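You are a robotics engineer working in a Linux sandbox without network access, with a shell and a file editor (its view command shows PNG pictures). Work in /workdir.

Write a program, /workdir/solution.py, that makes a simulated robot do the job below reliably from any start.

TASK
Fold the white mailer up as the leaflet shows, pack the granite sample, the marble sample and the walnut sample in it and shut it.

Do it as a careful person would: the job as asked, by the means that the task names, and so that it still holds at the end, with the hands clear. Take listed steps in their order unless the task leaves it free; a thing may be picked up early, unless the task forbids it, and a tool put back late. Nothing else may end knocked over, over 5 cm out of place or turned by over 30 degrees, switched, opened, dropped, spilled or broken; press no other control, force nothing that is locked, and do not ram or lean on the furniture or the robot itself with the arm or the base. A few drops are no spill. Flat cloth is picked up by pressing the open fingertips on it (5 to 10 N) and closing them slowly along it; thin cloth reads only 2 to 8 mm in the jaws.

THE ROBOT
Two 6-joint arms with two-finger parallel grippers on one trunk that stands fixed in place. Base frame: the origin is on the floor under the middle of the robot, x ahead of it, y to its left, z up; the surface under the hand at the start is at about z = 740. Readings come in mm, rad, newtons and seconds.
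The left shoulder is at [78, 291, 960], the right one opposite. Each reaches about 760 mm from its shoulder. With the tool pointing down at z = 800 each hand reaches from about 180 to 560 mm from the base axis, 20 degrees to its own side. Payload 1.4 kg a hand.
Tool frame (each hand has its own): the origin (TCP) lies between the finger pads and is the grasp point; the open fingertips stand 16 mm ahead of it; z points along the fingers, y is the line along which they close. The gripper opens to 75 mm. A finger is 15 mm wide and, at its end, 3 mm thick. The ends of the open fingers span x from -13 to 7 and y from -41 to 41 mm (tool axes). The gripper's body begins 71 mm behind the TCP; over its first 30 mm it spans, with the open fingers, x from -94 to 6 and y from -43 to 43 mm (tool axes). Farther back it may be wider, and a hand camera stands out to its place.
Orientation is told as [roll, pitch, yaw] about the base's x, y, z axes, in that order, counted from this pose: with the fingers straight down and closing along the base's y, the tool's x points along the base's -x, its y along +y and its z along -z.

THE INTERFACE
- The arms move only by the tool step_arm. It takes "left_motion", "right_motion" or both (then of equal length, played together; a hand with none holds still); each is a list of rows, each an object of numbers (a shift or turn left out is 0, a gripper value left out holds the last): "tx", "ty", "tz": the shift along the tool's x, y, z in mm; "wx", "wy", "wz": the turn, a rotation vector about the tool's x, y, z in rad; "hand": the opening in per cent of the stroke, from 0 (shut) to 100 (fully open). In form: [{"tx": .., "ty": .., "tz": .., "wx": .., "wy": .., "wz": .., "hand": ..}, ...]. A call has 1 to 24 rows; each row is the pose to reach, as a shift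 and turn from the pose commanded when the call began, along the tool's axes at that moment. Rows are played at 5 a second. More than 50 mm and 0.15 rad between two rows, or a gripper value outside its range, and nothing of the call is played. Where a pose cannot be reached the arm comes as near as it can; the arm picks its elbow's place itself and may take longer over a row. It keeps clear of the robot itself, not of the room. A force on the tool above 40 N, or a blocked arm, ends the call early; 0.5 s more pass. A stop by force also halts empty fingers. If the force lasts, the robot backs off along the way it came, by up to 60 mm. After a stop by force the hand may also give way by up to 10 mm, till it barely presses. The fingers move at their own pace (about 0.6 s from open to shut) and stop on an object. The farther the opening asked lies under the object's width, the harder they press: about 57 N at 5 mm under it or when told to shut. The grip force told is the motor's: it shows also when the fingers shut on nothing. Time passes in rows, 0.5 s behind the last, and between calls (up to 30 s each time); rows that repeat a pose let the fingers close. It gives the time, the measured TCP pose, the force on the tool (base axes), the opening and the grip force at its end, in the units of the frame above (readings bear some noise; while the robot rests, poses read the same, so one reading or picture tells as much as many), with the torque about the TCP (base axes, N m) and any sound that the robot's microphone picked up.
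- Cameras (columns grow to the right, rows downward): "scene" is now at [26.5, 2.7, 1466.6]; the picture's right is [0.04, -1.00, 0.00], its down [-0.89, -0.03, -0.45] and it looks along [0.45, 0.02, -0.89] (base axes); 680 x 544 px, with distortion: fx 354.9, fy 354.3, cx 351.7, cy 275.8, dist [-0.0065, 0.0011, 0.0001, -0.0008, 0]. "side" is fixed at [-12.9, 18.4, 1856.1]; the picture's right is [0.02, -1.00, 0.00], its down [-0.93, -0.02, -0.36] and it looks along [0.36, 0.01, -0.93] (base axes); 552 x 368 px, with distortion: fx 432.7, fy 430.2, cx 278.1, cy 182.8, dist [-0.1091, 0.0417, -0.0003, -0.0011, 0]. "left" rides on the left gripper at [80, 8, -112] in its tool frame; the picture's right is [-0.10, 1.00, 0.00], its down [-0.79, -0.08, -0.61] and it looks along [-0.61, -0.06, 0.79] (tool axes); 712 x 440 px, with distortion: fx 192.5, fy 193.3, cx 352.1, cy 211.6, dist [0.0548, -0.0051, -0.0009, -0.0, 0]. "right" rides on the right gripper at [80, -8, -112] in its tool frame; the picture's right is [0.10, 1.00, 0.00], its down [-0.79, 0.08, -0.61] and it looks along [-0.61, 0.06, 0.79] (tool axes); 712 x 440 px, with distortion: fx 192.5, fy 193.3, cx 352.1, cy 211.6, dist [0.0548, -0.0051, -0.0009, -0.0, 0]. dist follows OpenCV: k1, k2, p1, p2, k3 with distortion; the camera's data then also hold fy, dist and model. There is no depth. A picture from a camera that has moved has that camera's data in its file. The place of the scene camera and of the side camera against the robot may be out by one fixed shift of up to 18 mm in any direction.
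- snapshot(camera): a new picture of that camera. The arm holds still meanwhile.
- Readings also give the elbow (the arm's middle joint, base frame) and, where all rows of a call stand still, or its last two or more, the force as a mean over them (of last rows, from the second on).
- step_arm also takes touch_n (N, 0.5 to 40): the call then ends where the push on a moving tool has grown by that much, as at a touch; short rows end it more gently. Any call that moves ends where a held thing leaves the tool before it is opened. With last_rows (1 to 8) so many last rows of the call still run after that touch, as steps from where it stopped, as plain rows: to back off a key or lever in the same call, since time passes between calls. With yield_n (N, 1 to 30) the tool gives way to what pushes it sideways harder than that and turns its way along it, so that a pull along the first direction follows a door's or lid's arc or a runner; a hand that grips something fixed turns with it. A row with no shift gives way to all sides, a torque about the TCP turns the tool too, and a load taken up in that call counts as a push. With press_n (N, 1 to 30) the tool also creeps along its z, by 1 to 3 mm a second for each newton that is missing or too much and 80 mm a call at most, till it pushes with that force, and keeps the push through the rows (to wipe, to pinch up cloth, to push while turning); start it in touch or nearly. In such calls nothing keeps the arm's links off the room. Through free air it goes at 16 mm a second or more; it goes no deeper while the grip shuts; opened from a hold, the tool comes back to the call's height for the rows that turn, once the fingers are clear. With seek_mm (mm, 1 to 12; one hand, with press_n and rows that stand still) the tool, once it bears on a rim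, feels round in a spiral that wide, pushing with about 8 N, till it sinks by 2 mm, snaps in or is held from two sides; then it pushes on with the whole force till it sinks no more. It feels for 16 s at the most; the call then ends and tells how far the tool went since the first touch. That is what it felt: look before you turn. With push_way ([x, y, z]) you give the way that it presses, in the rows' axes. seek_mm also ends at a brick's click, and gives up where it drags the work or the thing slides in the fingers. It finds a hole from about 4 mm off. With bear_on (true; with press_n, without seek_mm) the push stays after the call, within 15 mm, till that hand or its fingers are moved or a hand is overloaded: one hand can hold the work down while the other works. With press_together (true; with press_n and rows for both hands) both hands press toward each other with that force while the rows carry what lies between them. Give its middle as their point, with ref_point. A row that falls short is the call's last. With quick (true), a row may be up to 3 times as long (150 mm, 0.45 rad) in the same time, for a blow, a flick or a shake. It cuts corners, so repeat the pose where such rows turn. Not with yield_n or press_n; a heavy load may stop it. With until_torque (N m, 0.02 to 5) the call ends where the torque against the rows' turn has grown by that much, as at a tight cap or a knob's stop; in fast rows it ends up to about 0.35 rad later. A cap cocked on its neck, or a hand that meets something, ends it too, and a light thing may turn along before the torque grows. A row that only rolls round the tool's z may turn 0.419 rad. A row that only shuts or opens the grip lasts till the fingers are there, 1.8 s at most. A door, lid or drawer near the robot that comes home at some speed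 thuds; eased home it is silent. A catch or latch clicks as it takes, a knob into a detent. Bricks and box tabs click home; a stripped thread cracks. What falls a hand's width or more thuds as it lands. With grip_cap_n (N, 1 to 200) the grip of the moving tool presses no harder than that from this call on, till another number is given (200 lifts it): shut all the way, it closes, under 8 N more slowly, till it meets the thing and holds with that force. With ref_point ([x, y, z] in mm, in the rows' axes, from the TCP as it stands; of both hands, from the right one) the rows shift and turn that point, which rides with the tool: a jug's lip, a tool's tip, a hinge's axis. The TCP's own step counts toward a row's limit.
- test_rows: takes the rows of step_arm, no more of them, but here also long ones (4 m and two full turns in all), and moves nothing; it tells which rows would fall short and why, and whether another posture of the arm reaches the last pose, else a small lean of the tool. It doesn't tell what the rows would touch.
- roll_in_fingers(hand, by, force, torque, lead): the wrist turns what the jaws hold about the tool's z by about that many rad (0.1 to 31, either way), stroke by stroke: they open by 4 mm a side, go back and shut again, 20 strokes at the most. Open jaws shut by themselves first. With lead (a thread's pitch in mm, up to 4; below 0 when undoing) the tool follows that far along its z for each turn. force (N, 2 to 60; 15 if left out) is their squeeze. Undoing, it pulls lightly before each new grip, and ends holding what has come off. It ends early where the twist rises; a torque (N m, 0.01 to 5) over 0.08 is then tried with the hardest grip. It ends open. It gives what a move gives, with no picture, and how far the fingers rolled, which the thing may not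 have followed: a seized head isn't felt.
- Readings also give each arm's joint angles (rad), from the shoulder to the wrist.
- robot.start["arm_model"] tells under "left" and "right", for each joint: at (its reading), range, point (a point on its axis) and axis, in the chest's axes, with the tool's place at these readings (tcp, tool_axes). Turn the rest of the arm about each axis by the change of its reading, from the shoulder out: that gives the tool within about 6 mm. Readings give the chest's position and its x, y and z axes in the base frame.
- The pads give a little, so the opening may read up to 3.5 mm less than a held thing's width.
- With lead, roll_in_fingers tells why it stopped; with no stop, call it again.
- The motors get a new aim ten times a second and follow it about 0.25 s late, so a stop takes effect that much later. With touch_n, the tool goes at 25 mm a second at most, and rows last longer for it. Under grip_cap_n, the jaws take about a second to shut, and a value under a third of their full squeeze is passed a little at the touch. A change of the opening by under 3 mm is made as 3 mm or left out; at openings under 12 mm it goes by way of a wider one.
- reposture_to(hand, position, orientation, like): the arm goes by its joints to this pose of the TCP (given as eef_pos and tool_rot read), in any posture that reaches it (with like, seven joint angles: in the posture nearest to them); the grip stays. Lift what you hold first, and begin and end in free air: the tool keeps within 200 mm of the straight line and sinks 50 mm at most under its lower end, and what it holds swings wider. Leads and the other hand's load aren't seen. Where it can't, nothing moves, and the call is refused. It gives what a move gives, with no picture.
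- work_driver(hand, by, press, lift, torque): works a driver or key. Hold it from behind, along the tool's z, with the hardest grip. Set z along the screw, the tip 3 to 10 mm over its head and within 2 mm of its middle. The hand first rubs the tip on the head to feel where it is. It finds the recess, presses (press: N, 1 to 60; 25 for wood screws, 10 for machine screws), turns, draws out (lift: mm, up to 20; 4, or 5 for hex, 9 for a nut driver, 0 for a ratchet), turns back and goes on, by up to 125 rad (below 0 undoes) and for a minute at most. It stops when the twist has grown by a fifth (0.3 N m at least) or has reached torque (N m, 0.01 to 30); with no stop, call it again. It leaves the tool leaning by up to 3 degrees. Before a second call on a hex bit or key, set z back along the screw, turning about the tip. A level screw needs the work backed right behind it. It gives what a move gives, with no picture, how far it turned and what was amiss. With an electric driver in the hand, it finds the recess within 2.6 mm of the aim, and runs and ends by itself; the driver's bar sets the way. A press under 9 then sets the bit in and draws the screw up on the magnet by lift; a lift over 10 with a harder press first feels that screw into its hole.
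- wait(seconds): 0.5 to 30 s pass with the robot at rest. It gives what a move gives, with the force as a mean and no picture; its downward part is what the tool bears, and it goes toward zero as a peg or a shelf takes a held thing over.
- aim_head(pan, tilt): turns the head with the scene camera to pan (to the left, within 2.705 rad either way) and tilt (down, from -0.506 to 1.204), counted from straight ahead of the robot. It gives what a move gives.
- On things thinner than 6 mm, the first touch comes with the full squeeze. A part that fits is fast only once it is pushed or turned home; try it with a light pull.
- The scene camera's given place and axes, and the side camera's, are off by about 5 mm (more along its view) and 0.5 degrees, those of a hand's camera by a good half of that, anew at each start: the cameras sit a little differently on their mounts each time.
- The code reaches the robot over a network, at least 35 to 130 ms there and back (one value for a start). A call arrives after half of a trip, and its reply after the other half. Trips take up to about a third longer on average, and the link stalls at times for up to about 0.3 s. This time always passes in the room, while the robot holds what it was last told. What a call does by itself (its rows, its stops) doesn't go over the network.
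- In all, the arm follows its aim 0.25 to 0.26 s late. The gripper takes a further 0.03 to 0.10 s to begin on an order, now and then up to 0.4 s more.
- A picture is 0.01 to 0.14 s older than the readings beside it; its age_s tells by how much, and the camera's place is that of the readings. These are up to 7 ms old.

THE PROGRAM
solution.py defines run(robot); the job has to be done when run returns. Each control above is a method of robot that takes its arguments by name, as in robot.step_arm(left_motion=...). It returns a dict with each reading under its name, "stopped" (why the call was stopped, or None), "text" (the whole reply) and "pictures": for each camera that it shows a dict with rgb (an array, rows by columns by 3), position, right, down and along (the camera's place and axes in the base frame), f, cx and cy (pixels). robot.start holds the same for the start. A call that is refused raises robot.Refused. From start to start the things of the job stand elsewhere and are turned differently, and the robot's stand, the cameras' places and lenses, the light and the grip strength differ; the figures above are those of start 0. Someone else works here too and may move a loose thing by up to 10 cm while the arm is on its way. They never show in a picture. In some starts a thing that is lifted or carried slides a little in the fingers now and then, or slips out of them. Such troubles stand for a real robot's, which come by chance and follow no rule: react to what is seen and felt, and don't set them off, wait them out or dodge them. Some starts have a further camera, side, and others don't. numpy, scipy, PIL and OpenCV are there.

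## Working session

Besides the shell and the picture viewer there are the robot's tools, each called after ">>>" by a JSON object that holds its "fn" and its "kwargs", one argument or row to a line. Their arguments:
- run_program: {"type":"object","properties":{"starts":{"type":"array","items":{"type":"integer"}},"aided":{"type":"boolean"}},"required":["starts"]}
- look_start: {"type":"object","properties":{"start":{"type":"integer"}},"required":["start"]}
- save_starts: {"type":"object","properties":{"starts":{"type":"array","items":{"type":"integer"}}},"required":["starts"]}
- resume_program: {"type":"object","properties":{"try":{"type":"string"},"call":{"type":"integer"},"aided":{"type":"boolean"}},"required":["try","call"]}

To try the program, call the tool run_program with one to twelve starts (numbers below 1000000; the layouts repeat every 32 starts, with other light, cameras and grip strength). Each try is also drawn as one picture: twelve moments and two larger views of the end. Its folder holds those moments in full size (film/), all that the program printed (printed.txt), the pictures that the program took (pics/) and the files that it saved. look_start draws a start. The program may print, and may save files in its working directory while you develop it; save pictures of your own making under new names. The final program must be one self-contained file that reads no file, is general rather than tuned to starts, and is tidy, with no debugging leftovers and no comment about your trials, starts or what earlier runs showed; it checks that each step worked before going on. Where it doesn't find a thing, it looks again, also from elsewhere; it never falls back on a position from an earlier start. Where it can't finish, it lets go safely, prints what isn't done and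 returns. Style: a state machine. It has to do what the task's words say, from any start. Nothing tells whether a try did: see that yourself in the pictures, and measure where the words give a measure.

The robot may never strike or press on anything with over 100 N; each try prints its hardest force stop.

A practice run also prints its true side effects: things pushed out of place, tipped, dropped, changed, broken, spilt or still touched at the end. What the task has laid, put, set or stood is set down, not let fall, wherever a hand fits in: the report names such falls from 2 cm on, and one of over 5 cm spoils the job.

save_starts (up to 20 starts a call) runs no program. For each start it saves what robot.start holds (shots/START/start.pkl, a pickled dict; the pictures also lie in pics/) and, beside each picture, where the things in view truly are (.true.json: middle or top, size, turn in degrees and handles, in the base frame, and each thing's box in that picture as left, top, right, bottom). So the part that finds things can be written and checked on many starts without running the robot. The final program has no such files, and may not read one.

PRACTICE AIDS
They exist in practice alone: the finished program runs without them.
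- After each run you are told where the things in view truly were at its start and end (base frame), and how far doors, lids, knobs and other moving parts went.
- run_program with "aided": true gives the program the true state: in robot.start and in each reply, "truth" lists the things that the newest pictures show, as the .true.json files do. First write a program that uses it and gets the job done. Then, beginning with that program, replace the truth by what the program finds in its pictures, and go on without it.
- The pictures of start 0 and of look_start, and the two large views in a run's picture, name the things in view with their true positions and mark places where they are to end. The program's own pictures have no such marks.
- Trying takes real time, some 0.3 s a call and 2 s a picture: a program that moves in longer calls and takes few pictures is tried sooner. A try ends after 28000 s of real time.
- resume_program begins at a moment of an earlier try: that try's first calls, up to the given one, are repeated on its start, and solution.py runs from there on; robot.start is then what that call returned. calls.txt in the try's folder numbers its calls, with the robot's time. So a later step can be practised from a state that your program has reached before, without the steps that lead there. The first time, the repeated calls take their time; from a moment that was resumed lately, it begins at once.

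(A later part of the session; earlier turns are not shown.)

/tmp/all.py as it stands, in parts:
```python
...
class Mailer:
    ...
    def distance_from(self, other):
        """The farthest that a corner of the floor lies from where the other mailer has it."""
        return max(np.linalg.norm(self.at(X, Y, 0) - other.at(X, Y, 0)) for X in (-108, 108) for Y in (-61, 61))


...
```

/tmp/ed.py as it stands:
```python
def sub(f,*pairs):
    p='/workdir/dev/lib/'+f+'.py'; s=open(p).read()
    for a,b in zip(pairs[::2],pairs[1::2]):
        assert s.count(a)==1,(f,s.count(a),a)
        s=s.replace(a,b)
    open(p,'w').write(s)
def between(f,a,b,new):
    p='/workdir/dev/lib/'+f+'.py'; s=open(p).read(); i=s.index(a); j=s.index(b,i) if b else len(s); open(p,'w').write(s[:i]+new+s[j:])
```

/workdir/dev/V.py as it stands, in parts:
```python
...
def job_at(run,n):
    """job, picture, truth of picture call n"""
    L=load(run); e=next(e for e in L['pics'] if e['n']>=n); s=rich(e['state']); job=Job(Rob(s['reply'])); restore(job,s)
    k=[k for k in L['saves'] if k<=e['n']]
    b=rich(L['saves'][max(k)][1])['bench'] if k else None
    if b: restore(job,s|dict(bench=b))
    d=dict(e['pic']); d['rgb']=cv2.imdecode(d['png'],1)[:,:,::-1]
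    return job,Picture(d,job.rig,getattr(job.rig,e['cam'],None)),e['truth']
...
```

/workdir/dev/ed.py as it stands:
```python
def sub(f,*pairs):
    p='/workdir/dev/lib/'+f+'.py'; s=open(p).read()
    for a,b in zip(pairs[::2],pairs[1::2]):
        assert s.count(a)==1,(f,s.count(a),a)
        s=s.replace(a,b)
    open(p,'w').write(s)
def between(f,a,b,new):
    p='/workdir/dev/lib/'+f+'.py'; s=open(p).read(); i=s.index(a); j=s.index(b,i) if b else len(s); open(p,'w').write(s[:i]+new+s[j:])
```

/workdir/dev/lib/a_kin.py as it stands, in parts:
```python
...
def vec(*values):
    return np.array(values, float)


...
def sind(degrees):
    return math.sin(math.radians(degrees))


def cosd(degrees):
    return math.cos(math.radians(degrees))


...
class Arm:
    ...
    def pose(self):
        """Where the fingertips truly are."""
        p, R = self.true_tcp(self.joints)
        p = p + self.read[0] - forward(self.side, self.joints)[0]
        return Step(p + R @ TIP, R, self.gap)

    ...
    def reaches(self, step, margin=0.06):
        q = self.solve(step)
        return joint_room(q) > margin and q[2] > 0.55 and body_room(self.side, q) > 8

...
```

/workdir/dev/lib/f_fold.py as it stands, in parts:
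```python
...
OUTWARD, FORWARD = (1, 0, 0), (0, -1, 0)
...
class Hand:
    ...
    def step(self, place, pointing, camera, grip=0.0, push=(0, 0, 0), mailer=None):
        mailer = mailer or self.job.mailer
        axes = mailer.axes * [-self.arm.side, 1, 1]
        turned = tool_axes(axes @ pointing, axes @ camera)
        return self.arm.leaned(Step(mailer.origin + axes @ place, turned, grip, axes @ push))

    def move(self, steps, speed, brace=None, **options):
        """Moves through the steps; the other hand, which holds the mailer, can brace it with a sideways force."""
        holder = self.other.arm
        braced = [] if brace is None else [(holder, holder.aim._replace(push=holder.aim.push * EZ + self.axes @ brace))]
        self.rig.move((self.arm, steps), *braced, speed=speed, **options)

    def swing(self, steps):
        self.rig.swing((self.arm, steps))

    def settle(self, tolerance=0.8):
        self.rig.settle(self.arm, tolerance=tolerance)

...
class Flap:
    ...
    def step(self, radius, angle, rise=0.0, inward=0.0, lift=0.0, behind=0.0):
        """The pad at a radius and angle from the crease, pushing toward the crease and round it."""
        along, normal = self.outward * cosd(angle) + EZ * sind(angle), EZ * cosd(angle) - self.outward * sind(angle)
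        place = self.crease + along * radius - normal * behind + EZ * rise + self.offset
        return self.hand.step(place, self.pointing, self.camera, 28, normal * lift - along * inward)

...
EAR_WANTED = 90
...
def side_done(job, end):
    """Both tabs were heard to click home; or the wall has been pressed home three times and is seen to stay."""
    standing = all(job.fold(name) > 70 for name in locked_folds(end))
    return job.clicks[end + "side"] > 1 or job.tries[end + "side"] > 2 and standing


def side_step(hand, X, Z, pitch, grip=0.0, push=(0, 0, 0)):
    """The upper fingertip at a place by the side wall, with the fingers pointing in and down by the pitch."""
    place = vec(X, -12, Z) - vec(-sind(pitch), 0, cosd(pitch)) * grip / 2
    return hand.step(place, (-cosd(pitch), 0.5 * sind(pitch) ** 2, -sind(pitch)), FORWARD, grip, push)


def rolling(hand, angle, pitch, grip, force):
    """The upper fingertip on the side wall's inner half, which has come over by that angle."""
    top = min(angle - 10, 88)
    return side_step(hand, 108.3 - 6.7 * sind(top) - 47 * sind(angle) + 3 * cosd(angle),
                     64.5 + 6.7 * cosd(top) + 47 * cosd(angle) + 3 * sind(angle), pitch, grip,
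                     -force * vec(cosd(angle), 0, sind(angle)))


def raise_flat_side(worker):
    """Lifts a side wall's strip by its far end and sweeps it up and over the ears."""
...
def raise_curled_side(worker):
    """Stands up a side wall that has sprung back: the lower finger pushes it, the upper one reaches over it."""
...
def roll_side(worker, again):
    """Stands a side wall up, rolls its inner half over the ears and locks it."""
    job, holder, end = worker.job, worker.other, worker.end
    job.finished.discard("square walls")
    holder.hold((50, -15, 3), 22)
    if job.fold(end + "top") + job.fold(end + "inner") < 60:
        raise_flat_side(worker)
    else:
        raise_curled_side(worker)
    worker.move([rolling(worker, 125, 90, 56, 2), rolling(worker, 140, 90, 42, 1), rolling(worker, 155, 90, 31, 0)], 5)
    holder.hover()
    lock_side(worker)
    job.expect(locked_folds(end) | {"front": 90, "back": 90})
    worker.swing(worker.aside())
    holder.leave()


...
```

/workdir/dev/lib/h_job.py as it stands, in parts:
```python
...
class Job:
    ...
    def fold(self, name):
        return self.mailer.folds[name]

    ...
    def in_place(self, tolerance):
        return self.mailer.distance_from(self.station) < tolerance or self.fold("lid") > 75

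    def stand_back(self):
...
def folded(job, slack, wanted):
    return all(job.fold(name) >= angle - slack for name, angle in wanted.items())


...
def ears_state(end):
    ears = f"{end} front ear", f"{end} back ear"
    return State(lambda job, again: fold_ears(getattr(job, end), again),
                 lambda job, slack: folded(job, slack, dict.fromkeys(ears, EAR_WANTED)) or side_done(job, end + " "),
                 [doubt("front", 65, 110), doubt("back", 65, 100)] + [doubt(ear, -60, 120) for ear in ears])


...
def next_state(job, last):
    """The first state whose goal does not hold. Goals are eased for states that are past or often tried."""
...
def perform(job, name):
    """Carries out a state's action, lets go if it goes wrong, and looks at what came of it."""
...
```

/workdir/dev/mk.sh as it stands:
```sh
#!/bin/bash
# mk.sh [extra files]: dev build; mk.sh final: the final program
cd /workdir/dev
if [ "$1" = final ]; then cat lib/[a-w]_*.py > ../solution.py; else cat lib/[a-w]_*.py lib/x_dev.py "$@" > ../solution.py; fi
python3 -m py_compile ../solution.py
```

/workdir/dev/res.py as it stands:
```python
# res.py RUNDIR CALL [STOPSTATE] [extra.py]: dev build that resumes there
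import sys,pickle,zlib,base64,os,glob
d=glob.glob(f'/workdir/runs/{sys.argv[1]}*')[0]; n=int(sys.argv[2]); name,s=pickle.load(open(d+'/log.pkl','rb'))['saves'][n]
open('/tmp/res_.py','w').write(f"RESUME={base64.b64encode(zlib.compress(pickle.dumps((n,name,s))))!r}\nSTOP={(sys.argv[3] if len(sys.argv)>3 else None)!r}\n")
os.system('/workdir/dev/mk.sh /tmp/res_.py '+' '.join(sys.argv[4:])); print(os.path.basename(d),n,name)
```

```bash
cd /workdir; grep -v "pin:\|settle\|leave:" runs/070_start9/log.txt | cut -c1-190 | head -70
```

```text
[508] [386.5 -15.  -87.7]/[379. -16. -88.] front=90 back=85 lbe=85/83 lo=6/7 lt=75/76 li=33/31 rfe=98/93 rbe=95 rw=35/34
[508] >>> left ears 1 t=0 real=113
[523]       fold_ear:1277 [170.1 111.   97.7] [ 0 -5 -1] g0 front=91 back=85 lbe=83 li=31 lfe=90 [379.0, -16.0, -88.0]
[526]       fold_ear:1277 [164.4 120.8  85.1] [-1 -6  0] g0 front=91 back=85 lbe=83 li=31 lfe=90 [379.0, -16.0, -88.0]
[529]       fold_ear:1278 [125.4 121.8  16.9] [ 1 -2  1] g0 front=91 back=85 lbe=83 lo=7 li=31 lt=76 [379.0, -16.0, -88.0]
[532]       fold_ear:1279 [133.4  42.9  17.6] [ 4 10 -3] g0 lbe=84 front=91 li=32 lo=12 lt=105 back=85 lfe=90 [370.0, -15.0, -82.0]
[535]       fold_ear:1281 [88.2 60.1  8.8] [17 -1  5] g0 lbe=98 front=89 li=43 lo=9 back=82 lt=119 lfe=99 [371.0, -32.0, -84.0]
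[537]    ! step_arm ['stopped in row 3 (right hand): the force on the tool passed its limit at 40 N (the readings are from after the stop); the commanded pose is now the measured one']
[539]       fold_ear:1283 [94.  59.5 10. ] [1 0 1] g0 lbe=94 front=89 li=43 lo=8 back=80 lt=115 lfe=94 [369.0, -32.0, -82.0]
[542]       fold_ear:1283 [93.7 59.3 10.2] [1 1 1] g0 lbe=94 front=89 li=43 lo=8 back=80 lt=115 lfe=94 [369.0, -32.0, -82.0]
[543]    ! step_arm ['stopped in row 5 (right hand): the force on the tool passed its limit at 46 N (the readings are from after the stop); the commanded pose is now the measured one']
[545]       fold_ear:1283 [99.9 51.7 15.9] [1 1 1] g0 lbe=86 front=89 li=47 lo=5 back=80 lt=104 lfe=94 [368.0, -32.0, -81.0]
[546]    ! step_arm ['stopped in row 5 (right hand): the force on the tool passed its limit at 40 N (the readings are from after the stop); the commanded pose is now the measured one']
[548]       fold_ear:1283 [100.9  53.2  16.2] [ 0  0 -1] g0 lbe=86 front=89 li=46 lo=5 back=80 lt=104 lfe=94 [369.0, -32.0, -81.0]
[548]    TROUBLE <run_path>.Trouble: a move ended early: stopped in row 5 (right hand): the force on the tool passed its limit at 40 N (the readings are from after the stop); the commanded p
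[551]       press:1027 [100.9  53.3  16.2] [ 0  0 -1] g0 lbe=86 front=89 li=46 lo=6 back=80 lt=104 lfe=94 [369.0, -32.0, -81.0]
[554]       withdraw:1956 [99.9 56.2 17.6] [-1  0  0] g10 lbe=84 front=89 li=45 lo=3 back=80 lt=106 lfe=94 [369.0, -32.0, -81.0]
[557]       withdraw:1956 [99.8 56.2 17.6] [1 0 0] g10 lbe=84 front=89 li=45 lo=3 back=80 lt=106 lfe=94 [369.0, -32.0, -81.0]
[560]       withdraw:1956 [121.3  50.2  50.9] [-1  7 -4] g10 lbe=83 front=89 li=32 back=80 lo=13 lt=78 lfe=94 [369.0, -32.0, -81.0]
[563]       withdraw:1956 [122.8  36.8  98. ] [ 1  0 -4] g10 front=89 lbe=83 li=27 back=74 lt=73 lo=11 lfe=94 [368.0, -31.0, -80.0]
[566]       withdraw:1956 [224.4  41.2 100.1] [-1 -1  0] g10 front=89 back=74 li=27 lfe=94 lt=73 lbe=83 [368.0, -31.0, -80.0]
[570]       withdraw:1956 [224.7  41.7 100. ] [-1 -2  0] g10 front=89 back=74 li=27 lfe=94 lt=73 [368.0, -31.0, -80.0]
[573]       withdraw:1956 [224.7  41.8 100.1] [-2 -2  0] g10 front=89 back=74 li=27 lfe=94 lt=73 [368.0, -31.0, -80.0]
[576]       withdraw:1956 [224.7  41.8 100.1] [-1 -1  0] g10 front=87 back=74 li=27 lt=73 lfe=94 [363.0, -34.0, -81.0]
[579]       withdraw:1956 [224.7  41.8 100.2] [ 0 -1  1] g10 front=87 li=27 back=74 lt=73 lbe=83 [363.0, -34.0, -81.0]
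[582]       withdraw:1956 [224.7  41.9 100.2] [-1  0  1] g10 li=27 lt=73 lbe=83 lo=11 [363.0, -34.0, -81.0]
[586]       stand_back:1854 [242.6 -44.8 129.3] [ 0  1 -2] g0 li=27 lt=73 lo=11 lbe=83 [363.0, -34.0, -81.0]
[589]    track 3 share 0.53 moved 14.6 [383.6 -25.9 -85.3]
[589]    track 3 share 0.84 moved 7.4 [370.5 -35.3 -80.8]
[589]    track 3 share 0.84 moved 12.7 [370.5 -35.3 -80.8]
[589]    track 3 share 0.41 moved 9.1 [392.6 -27.6 -86.9]
[589]    = [370.5 -35.3 -80.8]/[363. -34. -81.] front=86 back=72 lfe=95 lbe=85/83 lo=8/11 lt=72/73 li=29/27 rfe=98/93 rw=34/34 
[589] >>> bring mailer 4 t=990 real=240
[592]       drag_mailer:1664 [159.6 -31.9  60.2] [1 0 2] g0 li=29 lt=77 lfe=94 lo=11 lbe=83 [363.0, -34.0, -81.0]
[596]       slide:1558 [158.3 -29.6  14.2] [ 0 -1  2] g0 li=44 lt=114 lo=-0 lfe=94 lbe=87 [363.0, -34.0, -81.0]
[608]       slide:1560 [155.3 -29.4   7.5] [ 1 -3 11] g0 lt=143 lo=-0 li=38 lfe=105 lbe=83 front=87 [363.0, -34.0, -81.0]
[611]       slide:1561 [179.9  25.8   6.8] [-1 -8 13] g0 lt=147 lo=-0 li=34 lfe=107 lbe=83 front=87 [386.0, -10.0, -90.0]
[623]       slide:1564 [193.7   4.8  54.2] [-1  0 -3] g0 lt=135 lfe=103 li=46 lo=5 lbe=83 [380.0, -3.0, -88.0]
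[628]       stand_back:1854 [234.5 -47.6 129.6] [ 0  1 -1] g0 lt=135 lfe=103 li=46 lo=5 lbe=83 [380.0, -3.0, -88.0]
[631]    track 3 share 0.79 moved 12.8 [387.3  -1.8 -88.4]
[631]    = [387.3  -1.8 -88.4]/[380.  -3. -88.] front=86 back=74 lfe=94/103 lbe=85/83 lo=6/5 lt=74/135 li=30/46 rfe=97/93 rbe=94 rw=35/34 
[631] >>> left ears 2 t=1033 real=291
[635]    track 1 share 0.88 moved 3.5 [390.4  -2.8 -88.5]
[646]    track 2 share 0.77 moved 2.7 [388.7  -2.  -87.8]
[649]       fold_ear:1277 [168.5 107.7  99.6] [0 9 0] g0 front=87 back=74 lbe=83 lfe=103 lt=135 [380.0, -3.0, -88.0]
[652]       fold_ear:1277 [165.  121.2  84.9] [ 2  9 -1] g0 front=87 back=74 lbe=83 lfe=103 lt=135 [380.0, -3.0, -88.0]
[655]       fold_ear:1278 [126.4 122.3  16.6] [ 2 -8  3] g0 front=87 lbe=83 back=74 li=46 lo=5 lt=135 lfe=103 [380.0, -3.0, -88.0]
[658]       fold_ear:1279 [128.4  21.4  19.4] [ 0  3 -2] g0 li=46 lo=5 lbe=83 lt=135 front=87 lfe=103 back=74 [380.0, -3.0, -88.0]
[661]       fold_ear:1281 [63.6 48.8 20.6] [ 1 -2  2] g0 lbe=164 front=87 back=74 li=46 lfe=103 lo=6 lt=135 [380.0, -3.0, -88.0]
[665]       fold_ear:1283 [167.2  37.6  54.8] [ 0  0 -2] g0 front=87 lt=134 li=46 lo=6 lbe=101 back=74 lfe=103 [380.0, -3.0, -88.0]
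[668]       fold_ears:1293 [227.2 -47.7 129.3] [-1  3  0] g0 front=87 back=74 lfe=103 lbe=100 lt=132 [380.0, -3.0, -88.0]
[680]    = [388.3  -2.4 -88.4]/[381.  -3. -88.] front=86 back=75 lfe=106/103 lbe=99/100 lo=6/6 lt=80/132 li=31/46 rfe=99/93 rw=37/34 ri=3/0 
[680] >>> square walls 1 t=1086 real=368
[698]       square_walls:1302 [ 35.6 -16.1  -1. ] [ 0 -2 24] g0 front=87 lfe=103 lbe=100 back=74 li=46 lo=6 lt=132 [381.0, -3.0, -88.0]
[701]       square_walls:1303 [ 35.7 -15.8  -1. ] [ 0 -2 24] g0 front=92 lfe=104 lbe=100 back=74 li=46 lo=6 lt=131 [381.0, -3.0, -88.0]
[705]       square_walls:1305 [ 35.7 -16.   -1. ] [ 1 -2 25] g0 front=92 lfe=104 lbe=100 back=74 li=46 lo=6 lt=131 [381.0, -3.0, -88.0]
[708]       square_walls:1307 [ 35.7 -16.   -1. ] [ 1 -2 26] g0 front=92 lfe=104 lbe=100 back=74 li=46 lo=6 lt=131 [381.0, -3.0, -88.0]
[711]       square_walls:1308 [ 35.7 -15.9  -1. ] [-1 -2 25] g0 front=92 lfe=104 lbe=100 back=74 li=46 lo=6 lt=131 [381.0, -3.0, -88.0]
[714]       square_walls:1309 [ 35.7 -15.9  -1. ] [ 0 -3 25] g0 front=92 lfe=102 lbe=102 back=88 li=51 lo=8 lt=131 [381.0, -3.0, -88.0]
[718]       square_walls:1311 [ 35.7 -15.9  -1. ] [ 1 -3 25] g0 front=92 lfe=103 lbe=103 back=92 li=51 lo=9 lt=131 [381.0, -3.0, -88.0]
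[721]       square_walls:1313 [ 35.7 -15.9  -1. ] [ 1 -2 26] g0 front=92 lfe=103 lbe=103 back=92 li=51 lo=9 lt=130 [381.0, -3.0, -88.0]
[733]    = [389.1  -2.1 -88.4]/[381.  -3. -88.] front=91 back=91 lfe=106/103 lbe=102/103 lo=7/9 lt=83/130 li=30/51 rfe=97/93 rbe=98 rw=36/34 ri=3/0 
[733] >>> left side 1 t=1145 real=451
[751]    track 2 share 0.79 moved 1.0 [389.7  -2.5 -88.5]
[754]       raise_curled_side:1372 [188.1 -12.8  86.3] [-2 -4  2] g75 front=91 lt=130 back=91 li=51 lo=9 lfe=103 [381.0, -3.0, -88.0]
[757]       raise_curled_side:1373 [126.8  -7.6  48.3] [ 8 -1  2] g75 lfe=103 li=51 lo=8 lt=130 front=91 lbe=103 back=90 [385.0, -5.0, -90.0]
[760]       raise_curled_side:1374 [ 91.6 -15.6  45.1] [ 4 -4  1] g56 lfe=103 front=91 li=51 lbe=103 lo=8 lt=130 back=88 [390.0, -8.0, -93.0]
[763]       roll_side:1409 [ 94.5 -12.3  24.6] [ 2 -1  3] g31 lfe=103 li=51 lo=8 front=91 lbe=103 lt=130 back=88 [390.0, -8.0, -93.0]
[766]       hover:1031 [ 94.6 -12.3  24.2] [ 0 -1  2] g31 lfe=103 li=51 front=91 lo=8 lbe=103 lt=130 back=88 [391.0, -7.0, -93.0]
[769]       lock_side:1383 [ 91.9 -11.5  10.4] [ 1 -2  3] g37 lfe=103 li=51 lo=8 front=90 lbe=102 lt=130 back=88 [391.0, -7.0, -93.0]
```

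```bash
cd /workdir/dev; python3 - <<'EOF'
from ed import *
sub('f_fold','''def side_step(hand,''','''def side_curled(job, end):
    """The side wall has been rolled over, and has sprung back."""
    return job.fold(end + "top") + job.fold(end + "inner") > 60 and not side_done(job, end)


def side_step(hand,''','''    if job.fold(end + "top") + job.fold(end + "inner") < 60:
        raise_flat_side(worker)
    else:
        raise_curled_side(worker)
''','''    if side_curled(job, end):
        raise_curled_side(worker)
    else:
        raise_flat_side(worker)
''')
sub('h_job','''        return self.mailer.distance_from(self.station) < tolerance or self.fold("lid") > 75
''','''        """The mailer is near its station, or is not to be dragged any more."""
        return (self.mailer.distance_from(self.station) < tolerance or self.fold("lid") > 75
                or any(side_curled(self, hand.end) for hand in self.hands))
''','''                 lambda job, slack: folded(job, slack, dict.fromkeys(ears, EAR_WANTED)) or side_done(job, end + " "),
''','''                 lambda job, slack: folded(job, slack, dict.fromkeys(ears, EAR_WANTED)) or side_done(job, end + " ")
                 or side_curled(job, end + " "),
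''')
EOF
grep ">>>" ../runs/064_start10/log.txt | sed -n '14,24p' | cut -c1-40
cat > /tmp/x.py <<'EOF'
def begin(job,name):
    global PEEK,lock_side
    good=lock_side
    def bad(worker):
        def upright(X, Z, grip): return worker.step((X, -12, Z), (0, 0.5, -1), FORWARD, grip)
        worker.move([upright(109.8 - grip / 2, Z, grip) for Z, grip in ((22, 34), (12, 36), (10, 36))], 4)
        worker.move([upright(105.3, Z, grip) for Z, grip in ((12, 24), (30, 36), (90, 36))] + [upright(105, Z, 0) for Z in (90, 77)], 10, grip_cap_n=200)
        worker.move([upright(104.5,100,0)],4)
    lock_side=bad; perform(job,name); lock_side=good
    PEEK=(0,['scene','right'],'left','front back lfe lbe lo lt li')
    return next_state(job,name)
EOF
```

```text
[200] >>> place mailer 2 t=266 real=370
[217] >>> refine calibration  t=291 real
[254] >>> front wall  t=338 real=440
[292] >>> front wall 1 t=394 real=505
[332] >>> lift lid  t=472 real=606
[376] >>> back wall  t=564 real=721
[399] >>> left ears  t=624 real=798
[430] >>> right ears  t=704 real=900
[462] >>> square walls  t=788 real=1001
[484] >>> left side  t=840 real=1057
[535] >>> flatten wing  t=932 real=1169
```

```bash
cd /workdir/dev; python3 res.py 064_start10 484 "flatten wing" /tmp/x.py; sed -n '/^\[254\] >>>/,/^\[332\] >>>/p' ../runs/064_start10/log.txt | cut -c1-200
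```

```text
064_start10 484 left side
[254] >>> front wall  t=338 real=440
[276]    TROUBLE <run_path>.Trouble: the front wall slipped off the finger []
[292]    = [379.2  -7.3 -88.9]/[389.  -7. -88.] 
[292] >>> front wall 1 t=394 real=505
[332]    = [380.3  -6.6 -88.4]/[390.  -8. -88.] front=94/96 lfe=-42/-44 rfe=-43/-44 
[332] >>> lift lid  t=472 real=606
```

>>> {"fn": "resume_program", "kwargs": {
  "try": "064_start10",
  "call": 484,
  "aided": true
}}

```text
start 10: the program ran to its end; ended at 1494 s after 732 calls; force stops 0; side effects: none; picture: runs/071_start10/film.png
truly, at the start (base frame, mm): white mailer middle [283.0, 25.0, 741.0], turned -80.0 degrees; granite sample middle [222.0, 404.0, 749.0], turned -110.0 degrees; white mailer inside top [287.0, 26.0, 743.0], turned -80.0 degrees; marble sample middle [409.0, 321.0, 749.0], turned -87.0 degrees; walnut sample middle [479.0, -182.0, 749.0], turned -68.0 degrees; white mailer right outer wall middle [307.0, -113.0, 741.0], turned to 0.0 degrees (shut 90.0, open 0.0); white mailer right front ear middle [216.0, -121.0, 741.0], turned to -0.0 degrees (shut 90.0, open 0.0); white mailer front wall middle [192.0, 9.0, 741.0], turned to 0.0 degrees (shut 90.0, open 0.0); white mailer right wall top middle [313.0, -147.0, 741.0], turned to 0.0 degrees (shut 90.0, open 0.0); white mailer right back ear middle [396.0, -90.0, 741.0], turned to 0.0 degrees (shut 90.0, open 0.0); white mailer back wall middle [375.0, 41.0, 741.0], turned to -0.0 degrees (shut 90.0, open 0.0); white mailer right inner wall middle [319.0, -181.0, 741.0], turned to 0.0 degrees (shut 90.0, open 0.0); white mailer left inner wall middle [248.0, 231.0, 741.0], turned to 0.0 degrees (shut 90.0, open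 0.0); white mailer left back ear middle [351.0, 171.0, 741.0], turned to 0.0 degrees (shut 90.0, open 0.0); white mailer left wall top middle [254.0, 197.0, 741.0], turned to 0.0 degrees (shut 90.0, open 0.0); white mailer left outer wall middle [260.0, 163.0, 741.0], turned to 0.0 degrees (shut 90.0, open 0.0)
truly, at the end (base frame, mm): white mailer middle [400.0, -3.0, 741.0], turned -93.0 degrees; granite sample middle [222.0, 404.0, 749.0], turned -110.0 degrees; white mailer inside top [404.0, -3.0, 743.0], turned -93.0 degrees; marble sample middle [409.0, 321.0, 749.0], turned -87.0 degrees; walnut sample middle [479.0, -366.0, 749.0], turned -92.0 degrees; white mailer left wall top middle [407.0, 151.0, 789.0], turned to 33.9 degrees (shut 90.0, open 0.0); white mailer left inner wall middle [406.0, 127.0, 811.0], turned to 63.9 degrees (shut 90.0, open 0.0); white mailer right inner wall middle [390.0, -212.0, 742.0], turned to 0.0 degrees (shut 90.0, open 0.0); white mailer right lid wing middle [443.0, -121.0, 865.0], turned to 36.2 degrees (shut 90.0, open 0.0); white mailer right wall top middle [392.0, -178.0, 742.0], turned to 0.0 degrees (shut 90.0, open 0.0); white mailer left front ear middle [371.0, 104.0, 771.0], turned to 89.2 degrees (shut 90.0, open 0.0); white mailer left outer wall middle [406.0, 128.0, 764.0], turned to 44.4 degrees (shut 90.0, open 0.0); white mailer left lid wing middle [468.0, 114.0, 865.0], turned to 0.2 degrees (shut 90.0, open 0.0); white mailer right front ear middle [361.0, -105.0, 771.0], turned to 92.2 degrees (shut 90.0, open 0.0); white mailer right outer wall middle [393.0, -143.0, 742.0], turned to 0.5 degrees (shut 90.0, open 0.0); white mailer left back ear middle [440.0, 102.0, 772.0], turned to 85.4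 degrees (shut 90.0, open 0.0)
truly, parts that move: white mailer right outer wall turns from 90 (shut) to 0 (open) degrees: 0 at the start, 0 to 0.8 on the way, 0.5 at the end; white mailer right front ear turns from 90 (shut) to 0 (open) degrees: -0 at the start, -78.3 to 157.6 on the way, 92.2 at the end; white mailer front wall turns from 90 (shut) to 0 (open) degrees: 0 at the start, 0 to 161 on the way, 90.4 at the end; white mailer right wall top turns from 90 (shut) to 0 (open) degrees: 0 at the start, 0 to 0.4 on the way, 0 at the end; white mailer right back ear turns from 90 (shut) to 0 (open) degrees: 0 at the start, -49.2 to 156 on the way, 91.1 at the end; white mailer back wall turns from 90 (shut) to 0 (open) degrees: -0 at the start, -0 to 153.5 on the way, 89 at the end; white mailer right inner wall turns from 90 (shut) to 0 (open) degrees: 0 at the start, 0 to 0 on the way, 0 at the end; white mailer left inner wall turns from 90 (shut) to 0 (open) degrees: 0 at the start, 0 to 115.9 on the way, 63.9 at the end
end square walls {'bring mailer': 6, 'place mailer': 2, 'front wall': 1, 'square walls': 4, 'left side': 4}
```

```bash
cd /workdir; grep -v "pin:\|settle\|leave:\|square_walls:\|withdraw" runs/071_start10/log.txt | cut -c1-170 | head -40
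```

```text
[484] >>> left side  t=0 real=769
[519]    track 3 share 0.90 moved 10.8 [381.5  -0.7 -90.7]
[519]    = [381.5  -0.7 -90.7]/[391.  -2. -90.] front=91/92 back=87/92 lbe=90/86 lo=51/50 lt=48/56 li=46/37 rfe=95/92 rw=38/36 
[519] >>> square walls 1 t=910 real=878
[575]    = [382.1  -0.9 -90.7]/[391.  -2. -90.] front=92 back=89 lid=4 lo=50/50 lt=49/56 li=46/37 rfe=95/92 rw=37/36 
[575] >>> left side 1 t=972 real=964
[593]       raise_curled_side:1377 [189.6 -12.6  85.6] [0 0 2] g74 lt=56 front=92 li=37 back=91 lo=50 lfe=89 lbe=88 [391.0, -2.0, -90.0]
[596]       raise_curled_side:1378 [126.5  -8.6  48.9] [8 2 1] g74 lt=62 lo=65 li=38 lfe=89 lbe=88 front=92 back=90 [394.0, -4.0, -91.0]
[597]    ! step_arm ['stopped in row 11 (left hand): the held thing left the tool; the commanded pose is now the measured one']
[599]       raise_curled_side:1379 [ 94.6 -13.1  61.9] [ 1  1 -2] g73 li=43 lt=55 lfe=89 lo=68 front=92 lbe=88 back=90 [396.0, -4.0, -92.0]
[602]       raise_curled_side:1379 [ 94.4 -13.1  62.1] [ 0  0 -2] g73 li=43 lt=55 lfe=89 lo=68 front=92 lbe=88 back=90 [396.0, -4.0, -92.0]
[605]       raise_curled_side:1379 [ 89.1 -16.5  47.4] [3 0 0] g60 li=116 lfe=89 lt=6 lo=80 front=92 lbe=89 back=90 [394.0, -4.0, -91.0]
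[606]    ! step_arm ['stopped in row 6 (left hand): the held thing left the tool; the commanded pose is now the measured one']
[608]       roll_side:1414 [ 96.  -14.2  27.7] [0 0 0] g31 lfe=90 li=101 lo=88 lt=54 lbe=90 front=91 back=90 [395.0, -3.0, -91.0]
[611]       roll_side:1414 [ 95.8 -14.2  27.6] [0 0 1] g31 lfe=90 li=101 lo=88 lt=54 lbe=90 front=91 back=90 [395.0, -3.0, -91.0]
[614]       roll_side:1414 [ 95.3 -13.2  23.6] [ 2 -5  2] g31 lfe=90 li=100 lo=89 lt=55 lbe=90 front=91 back=90 [395.0, -3.0, -91.0]
[617]       hover:1031 [ 94.8 -13.4  23.5] [ 1 -2  3] g31 lfe=90 li=100 lo=88 lt=56 lbe=90 front=91 back=90 [394.0, -5.0, -91.0]
[620]       lock_side:1388 [ 90.1 -10.    9.7] [-1  1  0] g36 lfe=90 li=98 lo=88 lt=56 lbe=89 front=91 back=90 [393.0, -5.0, -91.0]
[632]       lock_side:1390 [101.6 -13.7  10.5] [-3  1 -2] g14 lfe=90 lo=90 li=111 lt=64 lbe=90 front=91 back=90 [391.0, -5.0, -90.0]
[635]       lock_side:1392 [105.1 -15.   11.2] [-4  2  1] g9 lfe=90 lo=90 li=114 lt=66 lbe=90 front=91 back=90 [390.0, -4.0, -90.0]
[638]       press:1027 [105.2 -15.2  11. ] [-4  2  0] g9 lfe=90 lo=90 li=114 lt=66 lbe=90 front=91 back=90 [390.0, -4.0, -90.0]
[641]       lock_side:1396 [110.4 -15.7   6.5] [-4  2  3] g16 lfe=90 lo=90 li=113 lt=67 lbe=90 front=91 back=90 [390.0, -4.0, -90.0]
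[644]       lock_side:1398 [104.4 -15.3  12. ] [ 0  1 -3] g16 lfe=90 lo=90 li=110 lt=66 lbe=90 front=91 back=90 [390.0, -4.0, -90.0]
[647]       lock_side:1392 [104.5 -15.3  12. ] [-2  4  0] g9 lfe=90 lo=90 li=113 lt=67 lbe=90 front=91 back=90 [390.0, -4.0, -90.0]
[650]       press:1027 [104.6 -15.3  12. ] [-2  3 -1] g9 lfe=90 lo=90 li=113 lt=67 lbe=90 front=91 back=90 [390.0, -4.0, -90.0]
[653]       lock_side:1396 [112.8 -17.7   4.8] [-3 -2  6] g17 lfe=90 lo=90 li=112 lt=68 lbe=90 front=91 back=90 [390.0, -3.0, -90.0]
[656]       lock_side:1398 [103.9 -16.7  11.6] [-1  0 -2] g16 lfe=90 lo=90 li=109 lt=66 lbe=90 front=91 back=90 [390.0, -3.0, -90.0]
[659]       lock_side:1392 [105.2 -16.8  11.5] [-2  4 -1] g9 lfe=90 lo=90 li=112 lt=68 lbe=90 front=91 back=90 [390.0, -3.0, -90.0]
[662]       press:1027 [105.2 -16.8  11.5] [-2  4  1] g9 lfe=90 lo=90 li=112 lt=68 lbe=90 front=91 back=90 [390.0, -3.0, -90.0]
[665]       lock_side:1396 [111.1 -17.6   5.9] [ 0 -1  4] g17 lfe=90 lo=90 li=112 lt=68 lbe=90 front=91 back=90 [390.0, -3.0, -90.0]
[668]       lock_side:1398 [105.4 -15.   10.7] [ 0  0 -2] g17 lfe=90 lo=90 li=110 lt=66 lbe=90 front=91 back=90 [390.0, -3.0, -90.0]
[671]       lock_side:1392 [105.8 -14.7  11.3] [-3  3  1] g9 lfe=90 lo=90 li=112 lt=68 lbe=90 front=91 back=90 [390.0, -3.0, -90.0]
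[674]       press:1027 [105.8 -14.7  11.3] [-3  3  0] g9 lfe=90 lo=90 li=112 lt=67 lbe=90 front=91 back=90 [390.0, -3.0, -90.0]
[677]       lock_side:1396 [112.6 -15.9   7.1] [-4 -1  5] g17 lfe=90 lo=90 li=112 lt=67 lbe=90 front=91 back=90 [390.0, -2.0, -90.0]
[680]       lock_side:1398 [103.8 -15.   11.7] [-2  2 -5] g16 lfe=90 lo=90 li=109 lt=66 lbe=90 front=91 back=90 [390.0, -2.0, -90.0]
[683]       lock_side:1399 [107.4 -14.8  77.3] [0 1 1] g0 li=77 lfe=89 front=91 lt=40 lo=36 lbe=85 back=90 [389.0, -2.0, -90.0]
[695]       lock_side:1402 [104.9 -11.8  99.3] [ 0 -1 -2] g0 li=64 front=91 lt=34 lfe=89 lo=45 back=89 lbe=86 [389.0, -2.0, -90.0]
[698]       roll_side:1418 [224.3 -51.9 127.9] [-1  3  1] g0 front=91 back=89 lt=34 li=64 lfe=89 [389.0, -2.0, -90.0]
[712]    track 3 share 0.93 moved 4.0 [378.7  -2.2 -90.4]
[712]    = [378.7  -2.2 -90.4]/[388.  -3. -90.] front=90 back=88 lbe=89/86 lo=44/45 lt=46/34 li=53/64 rfe=95/92 rw=37/36 
```

```bash
cd /workdir/dev; python3 - <<'EOF'
from ed import *
between('f_fold','def raise_curled_side','def lock_side','''def raise_curled_side(worker):
    """Stands up a side wall that has sprung back with the lower finger, then brings the upper one down on it."""
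    def under(angle, radius=54, force=4.0, pitch=None, grip=75, rise=0):
        pitch = pitch or np.interp(angle, [25, 50], [26, 35])
        X, Z = 108.3 + radius * cosd(angle) + 3 * sind(angle), max(radius * sind(angle) - 3 * cosd(angle), 3) + rise
        return side_step(worker, X - grip * sind(pitch), Z + grip * cosd(pitch), pitch, grip,
                         force * vec(-sind(angle), 0, cosd(angle)))

    start = np.clip(worker.job.fold(worker.end + "outer") - 12, 0, 60)
    worker.swing(under(0, 105, 0, rise=60))
    worker.move([under(0, 100, 0, rise=4), under(start, 75, 0)], 12)
    worker.settle()
    worker.move([under(start, 56, 0)] + [under(angle) for angle in range(15, 91, 15) if angle > start], 5)
    worker.move([under(90, pitch=55, grip=69), under(90, 52, 3, 70, 62), rolling(worker, 100, 80, 58, 0),
                 rolling(worker, 115, 90, 56, 2)], 5)


''')
EOF
cat > /tmp/t.py <<'EOF'
exec(open('/workdir/dev/V.py').read())
job=job_at('071_start10',575)[0]
class R:
    pass
for x,y in ((382,-10),(360,-60),(420,10)):
  for h in job.hands:
    for a in (7,50):
        job.mailer.pose[:]=x,y,-90; job.mailer.folds[h.end+'outer']=a; S=[]
        h.swing=lambda s:S.append(s); h.move=lambda s,v:S.extend(s); h.settle=lambda:0
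        raise_curled_side(h); print(x,y,h.end,a,''.join('.' if h.arm.reaches(s) else 'X' for s in S))
EOF
python3 /tmp/t.py; sed -i "s/    return next_state(job,name)/    job.finished.add('square walls'); STATES['left side']=STATES['left side']._replace(tries=2); return 'left side'/" /tmp/x.py; python3 res.py 064_start10 484 "square walls" /tmp/x.py
```

```text
382 -10 left  7 ..............
382 -10 left  50 ............
382 -10 right  7 ..............
382 -10 right  50 ............
360 -60 left  7 ..............
360 -60 left  50 ............
360 -60 right  7 ..............
360 -60 right  50 ............
420 10 left  7 ..............
420 10 left  50 ............
420 10 right  7 ..............
420 10 right  50 ............
064_start10 484 left side
```

>>> {"fn": "resume_program", "kwargs": {
  "try": "064_start10",
  "call": 484,
  "aided": true
}}

```text
start 10: the program ran to its end; ended at 1376 s after 616 calls; force stops 0; side effects: none; picture: runs/072_start10/film.png
truly, at the start (base frame, mm): white mailer middle [283.0, 25.0, 741.0], turned -80.0 degrees; granite sample middle [222.0, 404.0, 749.0], turned -110.0 degrees; white mailer inside top [287.0, 26.0, 743.0], turned -80.0 degrees; marble sample middle [409.0, 321.0, 749.0], turned -87.0 degrees; walnut sample middle [479.0, -182.0, 749.0], turned -68.0 degrees; white mailer right outer wall middle [307.0, -113.0, 741.0], turned to 0.0 degrees (shut 90.0, open 0.0); white mailer right front ear middle [216.0, -121.0, 741.0], turned to -0.0 degrees (shut 90.0, open 0.0); white mailer front wall middle [192.0, 9.0, 741.0], turned to 0.0 degrees (shut 90.0, open 0.0); white mailer right wall top middle [313.0, -147.0, 741.0], turned to 0.0 degrees (shut 90.0, open 0.0); white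 mailer right back ear middle [396.0, -90.0, 741.0], turned to 0.0 degrees (shut 90.0, open 0.0); white mailer back wall middle [375.0, 41.0, 741.0], turned to -0.0 degrees (shut 90.0, open 0.0); white mailer right inner wall middle [319.0, -181.0, 741.0], turned to 0.0 degrees (shut 90.0, open 0.0); white mailer left inner wall middle [248.0, 231.0, 741.0], turned to 0.0 degrees (shut 90.0, open 0.0); white mailer left back ear middle [351.0, 171.0, 741.0], turned to 0.0 degrees (shut 90.0, open 0.0); white mailer left wall top middle [254.0, 197.0, 741.0], turned to 0.0 degrees (shut 90.0, open 0.0); white mailer left outer wall middle [260.0, 163.0, 741.0], turned to 0.0 degrees (shut 90.0, open 0.0)
truly, at the end (base frame, mm): white mailer middle [380.0, 7.0, 741.0], turned -87.0 degrees; granite sample middle [222.0, 404.0, 749.0], turned -110.0 degrees; white mailer inside top [384.0, 7.0, 743.0], turned -87.0 degrees; marble sample middle [409.0, 321.0, 749.0], turned -87.0 degrees; walnut sample middle [479.0, -366.0, 749.0], turned -92.0 degrees; white mailer right inner wall middle [387.0, -138.0, 818.0], turned to 24.7 degrees (shut 90.0, open 0.0); white mailer left lid wing middle [439.0, 131.0, 865.0], turned to 1.2 degrees (shut 90.0, open 0.0); white mailer left wall top middle [374.0, 112.0, 805.0], turned to 87.4 degrees (shut 90.0, open 0.0); white mailer right wall top middle [388.0, -149.0, 786.0], turned to 46.7 degrees (shut 90.0, open 0.0); white mailer left front ear middle [339.0, 110.0, 773.0], turned to 89.5 degrees (shut 90.0, open 0.0); white mailer left outer wall middle [374.0, 116.0, 773.0], turned to 89.6 degrees (shut 90.0, open 0.0); white mailer left inner wall middle [375.0, 108.0, 774.0], turned to 91.9 degrees (shut 90.0, open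 0.0); white mailer left back ear middle [409.0, 114.0, 772.0], turned to 89.5 degrees (shut 90.0, open 0.0); white mailer right outer wall middle [387.0, -125.0, 762.0], turned to 40.3 degrees (shut 90.0, open 0.0); white mailer right lid wing middle [456.0, -109.0, 865.0], turned to -10.7 degrees (shut 90.0, open 0.0); white mailer right front ear middle [350.0, -100.0, 773.0], turned to 88.8 degrees (shut 90.0, open 0.0)
truly, parts that move: white mailer right outer wall turns from 90 (shut) to 0 (open) degrees: 0 at the start, 0 to 90.4 on the way, 40.3 at the end; white mailer right front ear turns from 90 (shut) to 0 (open) degrees: -0 at the start, -0 to 92.8 on the way, 88.8 at the end; white mailer front wall turns from 90 (shut) to 0 (open) degrees: 0 at the start, 0 to 92.2 on the way, 87.8 at the end; white mailer right wall top turns from 90 (shut) to 0 (open) degrees: 0 at the start, 0 to 99.3 on the way, 46.7 at the end; white mailer right back ear turns from 90 (shut) to 0 (open) degrees: 0 at the start, 0 to 91.8 on the way, 88.9 at the end; white mailer back wall turns from 90 (shut) to 0 (open) degrees: -0 at the start, -0 to 92 on the way, 88.4 at the end; white mailer right inner wall turns from 90 (shut) to 0 (open) degrees: 0 at the start, 0 to 57.2 on the way, 24.7 at the end; white mailer left inner wall turns from 90 (shut) to 0 (open) degrees: 0 at the start, 0 to 109.5 on the way, 91.9 at the end
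right side: a move ended early: out of reach
right side: a move ended early: out of reach
right side: a move ended early: out of reach
right side: a move ended early: out of reach
right side: a move ended early: out of reach
end right side {'bring mailer': 6, 'place mailer': 2, 'front wall': 1, 'left side': 1, 'right side': 4}
```

```bash
cd /workdir; grep -v "pin:\|settle\|leave:\|square_walls:\|withdraw" runs/072_start10/log.txt | cut -c1-170 | head -24
```

```text
[484] >>> left side  t=0 real=0
[520]    track 3 share 0.93 moved 10.4 [383.4  -0.4 -90.9]
[520]    = [383.4  -0.4 -90.9]/[392.  -2. -90.] front=91/92 back=87/92 lbe=88/85 lw=4/1 lo=46/46 lt=50/56 li=45/38 rfe=94/92 rw=38/36 
[520] >>> left side 1 t=912 real=92
[538]       raise_curled_side:1381 [197.7 -12.5  95.4] [0 0 2] g75 front=91 lt=56 li=38 back=88 lo=46 lfe=89 [392.0, -2.0, -90.0]
[541]       raise_curled_side:1382 [153.6 -12.2  71.9] [ 1  3 -2] g75 lt=56 li=38 lo=46 front=91 lfe=89 lbe=85 back=88 [392.0, -2.0, -90.0]
[544]       raise_curled_side:1384 [ 88.3 -12.9  86.2] [ 3  2 -1] g75 lt=56 li=38 lo=90 lfe=90 front=91 lbe=90 back=87 [392.0, -2.0, -90.0]
[547]       raise_curled_side:1385 [ 89.8 -11.   47.9] [ 1 -1  1] g57 li=58 lt=66 lfe=90 lo=83 lbe=89 front=91 back=87 [392.0, -2.0, -91.0]
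[550]       roll_side:1420 [ 95.4 -10.6  25.3] [0 0 3] g31 lfe=90 li=63 lo=90 lt=90 lbe=90 front=91 back=87 [392.0, -2.0, -91.0]
[553]       hover:1031 [ 95.4 -10.6  25.3] [ 0 -1  3] g31 lfe=90 li=63 lo=90 lt=91 lbe=90 front=91 back=87 [393.0, -2.0, -91.0]
[556]       lock_side:1394 [ 93.4 -10.3  11.2] [ 2 -1  2] g34 lfe=90 li=63 lo=89 lt=94 lbe=90 front=91 back=87 [393.0, -2.0, -91.0]
[566]    ! step_arm ['stopped in row 5 (left hand): the held thing left the tool; the commanded pose is now the measured one']
[568]       lock_side:1396 [ 99.4 -13.5  11. ] [0 0 0] g13 lfe=90 lo=90 li=106 lt=70 lbe=90 front=91 back=87 [388.0, -7.0, -91.0]
[571]       lock_side:1396 [ 99.4 -13.5  11. ] [ 0  0 -1] g13 lfe=90 lo=90 li=106 lt=70 lbe=90 front=91 back=87 [388.0, -7.0, -91.0]
[574]       lock_side:1396 [100.  -14.4  12.3] [ 3 -2  0] g13 lfe=90 lo=90 li=106 lt=70 lbe=90 front=91 back=87 [387.0, -6.0, -91.0]
[577]       lock_side:1398 [106.  -12.5  13.1] [-1  2  0] g9 lfe=90 lo=90 li=109 lt=71 lbe=90 front=91 back=87 [390.0, -2.0, -90.0]
[580]       press:1027 [106.1 -12.5  13. ] [-1  2  1] g9 lfe=90 lo=90 li=110 lt=71 lbe=90 front=91 back=87 [389.0, -2.0, -90.0]
[581]    ! step_arm ['heard: click, click']
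[583]       lock_side:1402 [111.8 -13.6   6.9] [-2 -2  3] g16 lfe=90 lo=90 li=100 lt=80 lbe=90 front=91 back=88 [389.0, -2.0, -90.0]
[586]       lock_side:1404 [105.9 -11.6  12.3] [-1  2 -2] g16 lo=90 lfe=90 li=99 lt=80 lbe=90 front=91 back=88 [389.0, -2.0, -90.0]
[589]       lock_side:1398 [105.4 -11.7  12.5] [-2  3  0] g9 lo=90 lfe=90 li=100 lt=81 lbe=90 front=91 back=88 [389.0, -1.0, -90.0]
[592]       lock_side:1405 [105.4 -12.1  78.4] [ 0 -1  1] g0 lt=81 li=99 lo=90 lfe=90 front=91 lbe=90 back=88 [389.0, -1.0, -90.0]
[598]       lock_side:1408 [105.2 -12.8  97.7] [-1  0 -2] g0 lt=88 front=91 li=92 lo=90 lfe=90 lbe=90 back=88 [389.0, -1.0, -90.0]
[601]       roll_side:1424 [223.5 -53.  131.1] [-1  3  1] g0 front=91 back=88 lt=88 li=92 [389.0, -1.0, -90.0]
```

```bash
cd /workdir; grep -v "pin:\|settle\|leave:\|square_walls:\|withdraw" runs/072_start10/log.txt | cut -c1-330 | sed -n '25,70p' | grep -v "flatten_wing:\|engage:\|scoop:" | cut -c1-330 | head -24
```

```text
[615]    = [380.9  -1.3 -90.8]/[390.  -1. -90.] front=91 back=87 rfe=94/92 rw=38/36 
[615] >>> flatten wing  t=993 real=206
[664]    = [381.2  -2.1 -90.7]/[391.  -1. -90.] front=91 back=86 rfe=94/92 rw=-9/-11 
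[664] >>> right side  t=1034 real=261
[712]       raise_flat_side:1364 [ 54.6 -21.   -0.8] [ 2 -1 25] g0 li=92 lfe=90 lo=90 front=90 lt=88 lbe=90 back=88 [391.0, -1.0, -90.0]
[715]       raise_flat_side:1365 [ 54.6 -20.9  -0.8] [-1 -3 24] g0 li=92 lfe=90 lo=90 front=90 lt=88 lbe=90 back=88 [391.0, -1.0, -90.0]
[718]       raise_flat_side:1366 [ 54.7 -20.8  -0.8] [ 0 -3 25] g0 li=92 lfe=90 lo=90 front=90 lt=88 lbe=90 [391.0, -1.0, -90.0]
[721]       raise_flat_side:1368 [ 54.7 -20.8  -0.8] [ 1 -2 25] g0 li=92 lfe=90 lo=90 front=90 lt=88 lbe=90 [391.0, -1.0, -90.0]
[724]       roll_side:1420 [ 54.7 -20.7  -0.8] [ 0 -3 25] g0 li=92 lfe=90 lo=90 front=90 lt=88 lbe=90 [391.0, -1.0, -90.0]
[727]       hover:1031 [ 48.6 -15.9   7.2] [ 0 -2 -1] g0 li=92 lfe=90 lo=90 front=90 lt=88 lbe=90 [391.0, -1.0, -90.0]
[728]    ! step_arm ['right hand out of reach, approached as far as the arm can: row 5 (row 5: the arm would meet the other arm; short by 5.0 mm and 0.0 rad)']
[730]       lock_side:1394 [ 48.5 -15.9   7.3] [ 0  1 -2] g0 li=92 lfe=90 lo=90 front=90 lt=88 lbe=90 [391.0, -1.0, -90.0]
[730]    TROUBLE <run_path>.Trouble: a move ended early: out of reach ['roll_side 1422', 'lock_side 1394', 'move 996']
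[733]       press:1027 [ 50.9 -18.4   3.5] [ 0 -2 19] g0 li=92 lfe=90 lo=90 front=90 lt=88 lbe=90 [391.0, 0.0, -90.0]
[768]       stand_back:1867 [225.6 -52.3 130. ] [ 0  0 -1] g0 lt=88 lfe=90 lo=90 li=92 lbe=90 [389.0, 1.0, -90.0]
[771]    track 3 share 0.91 moved 4.9 [379.7   0.1 -90.1]
[771]    = [379.7   0.1 -90.1]/[389.   1. -90.] front=89 back=88 rw=-9/-11 ro=40/40 rt=36/46 ri=35/23 
[771] >>> right side 1 t=1118 real=401
[786]       raise_curled_side:1381 [ 53.8 -21.3  -0.7] [ 1 -3 26] g0 li=92 lfe=90 lo=90 front=88 lt=88 lbe=90 back=88 [389.0, 1.0, -90.0]
[789]       raise_curled_side:1382 [ 53.8 -21.3  -0.7] [ 0 -4 26] g0 li=92 lfe=90 lo=90 front=88 lt=88 lbe=90 [389.0, 1.0, -90.0]
[792]       raise_curled_side:1384 [ 53.9 -21.3  -0.7] [ 0 -3 26] g0 li=92 lfe=90 lo=90 front=88 lt=88 lbe=90 [389.0, 1.0, -90.0]
[795]       raise_curled_side:1385 [ 54.  -21.2  -0.7] [ 0 -5 26] g0 li=92 lfe=90 lo=90 front=88 lt=88 lbe=90 [389.0, 1.0, -90.0]
[798]       roll_side:1420 [ 54.  -21.1  -0.7] [ 0 -3 26] g0 li=92 lfe=90 lo=90 front=88 lt=88 lbe=90 [389.0, 1.0, -90.0]
[801]       hover:1031 [ 49.  -15.2   8. ] [ 0  0 -2] g0 li=92 lfe=90 lo=90 front=88 lt=88 lbe=90 [390.0, 1.0, -90.0]
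```

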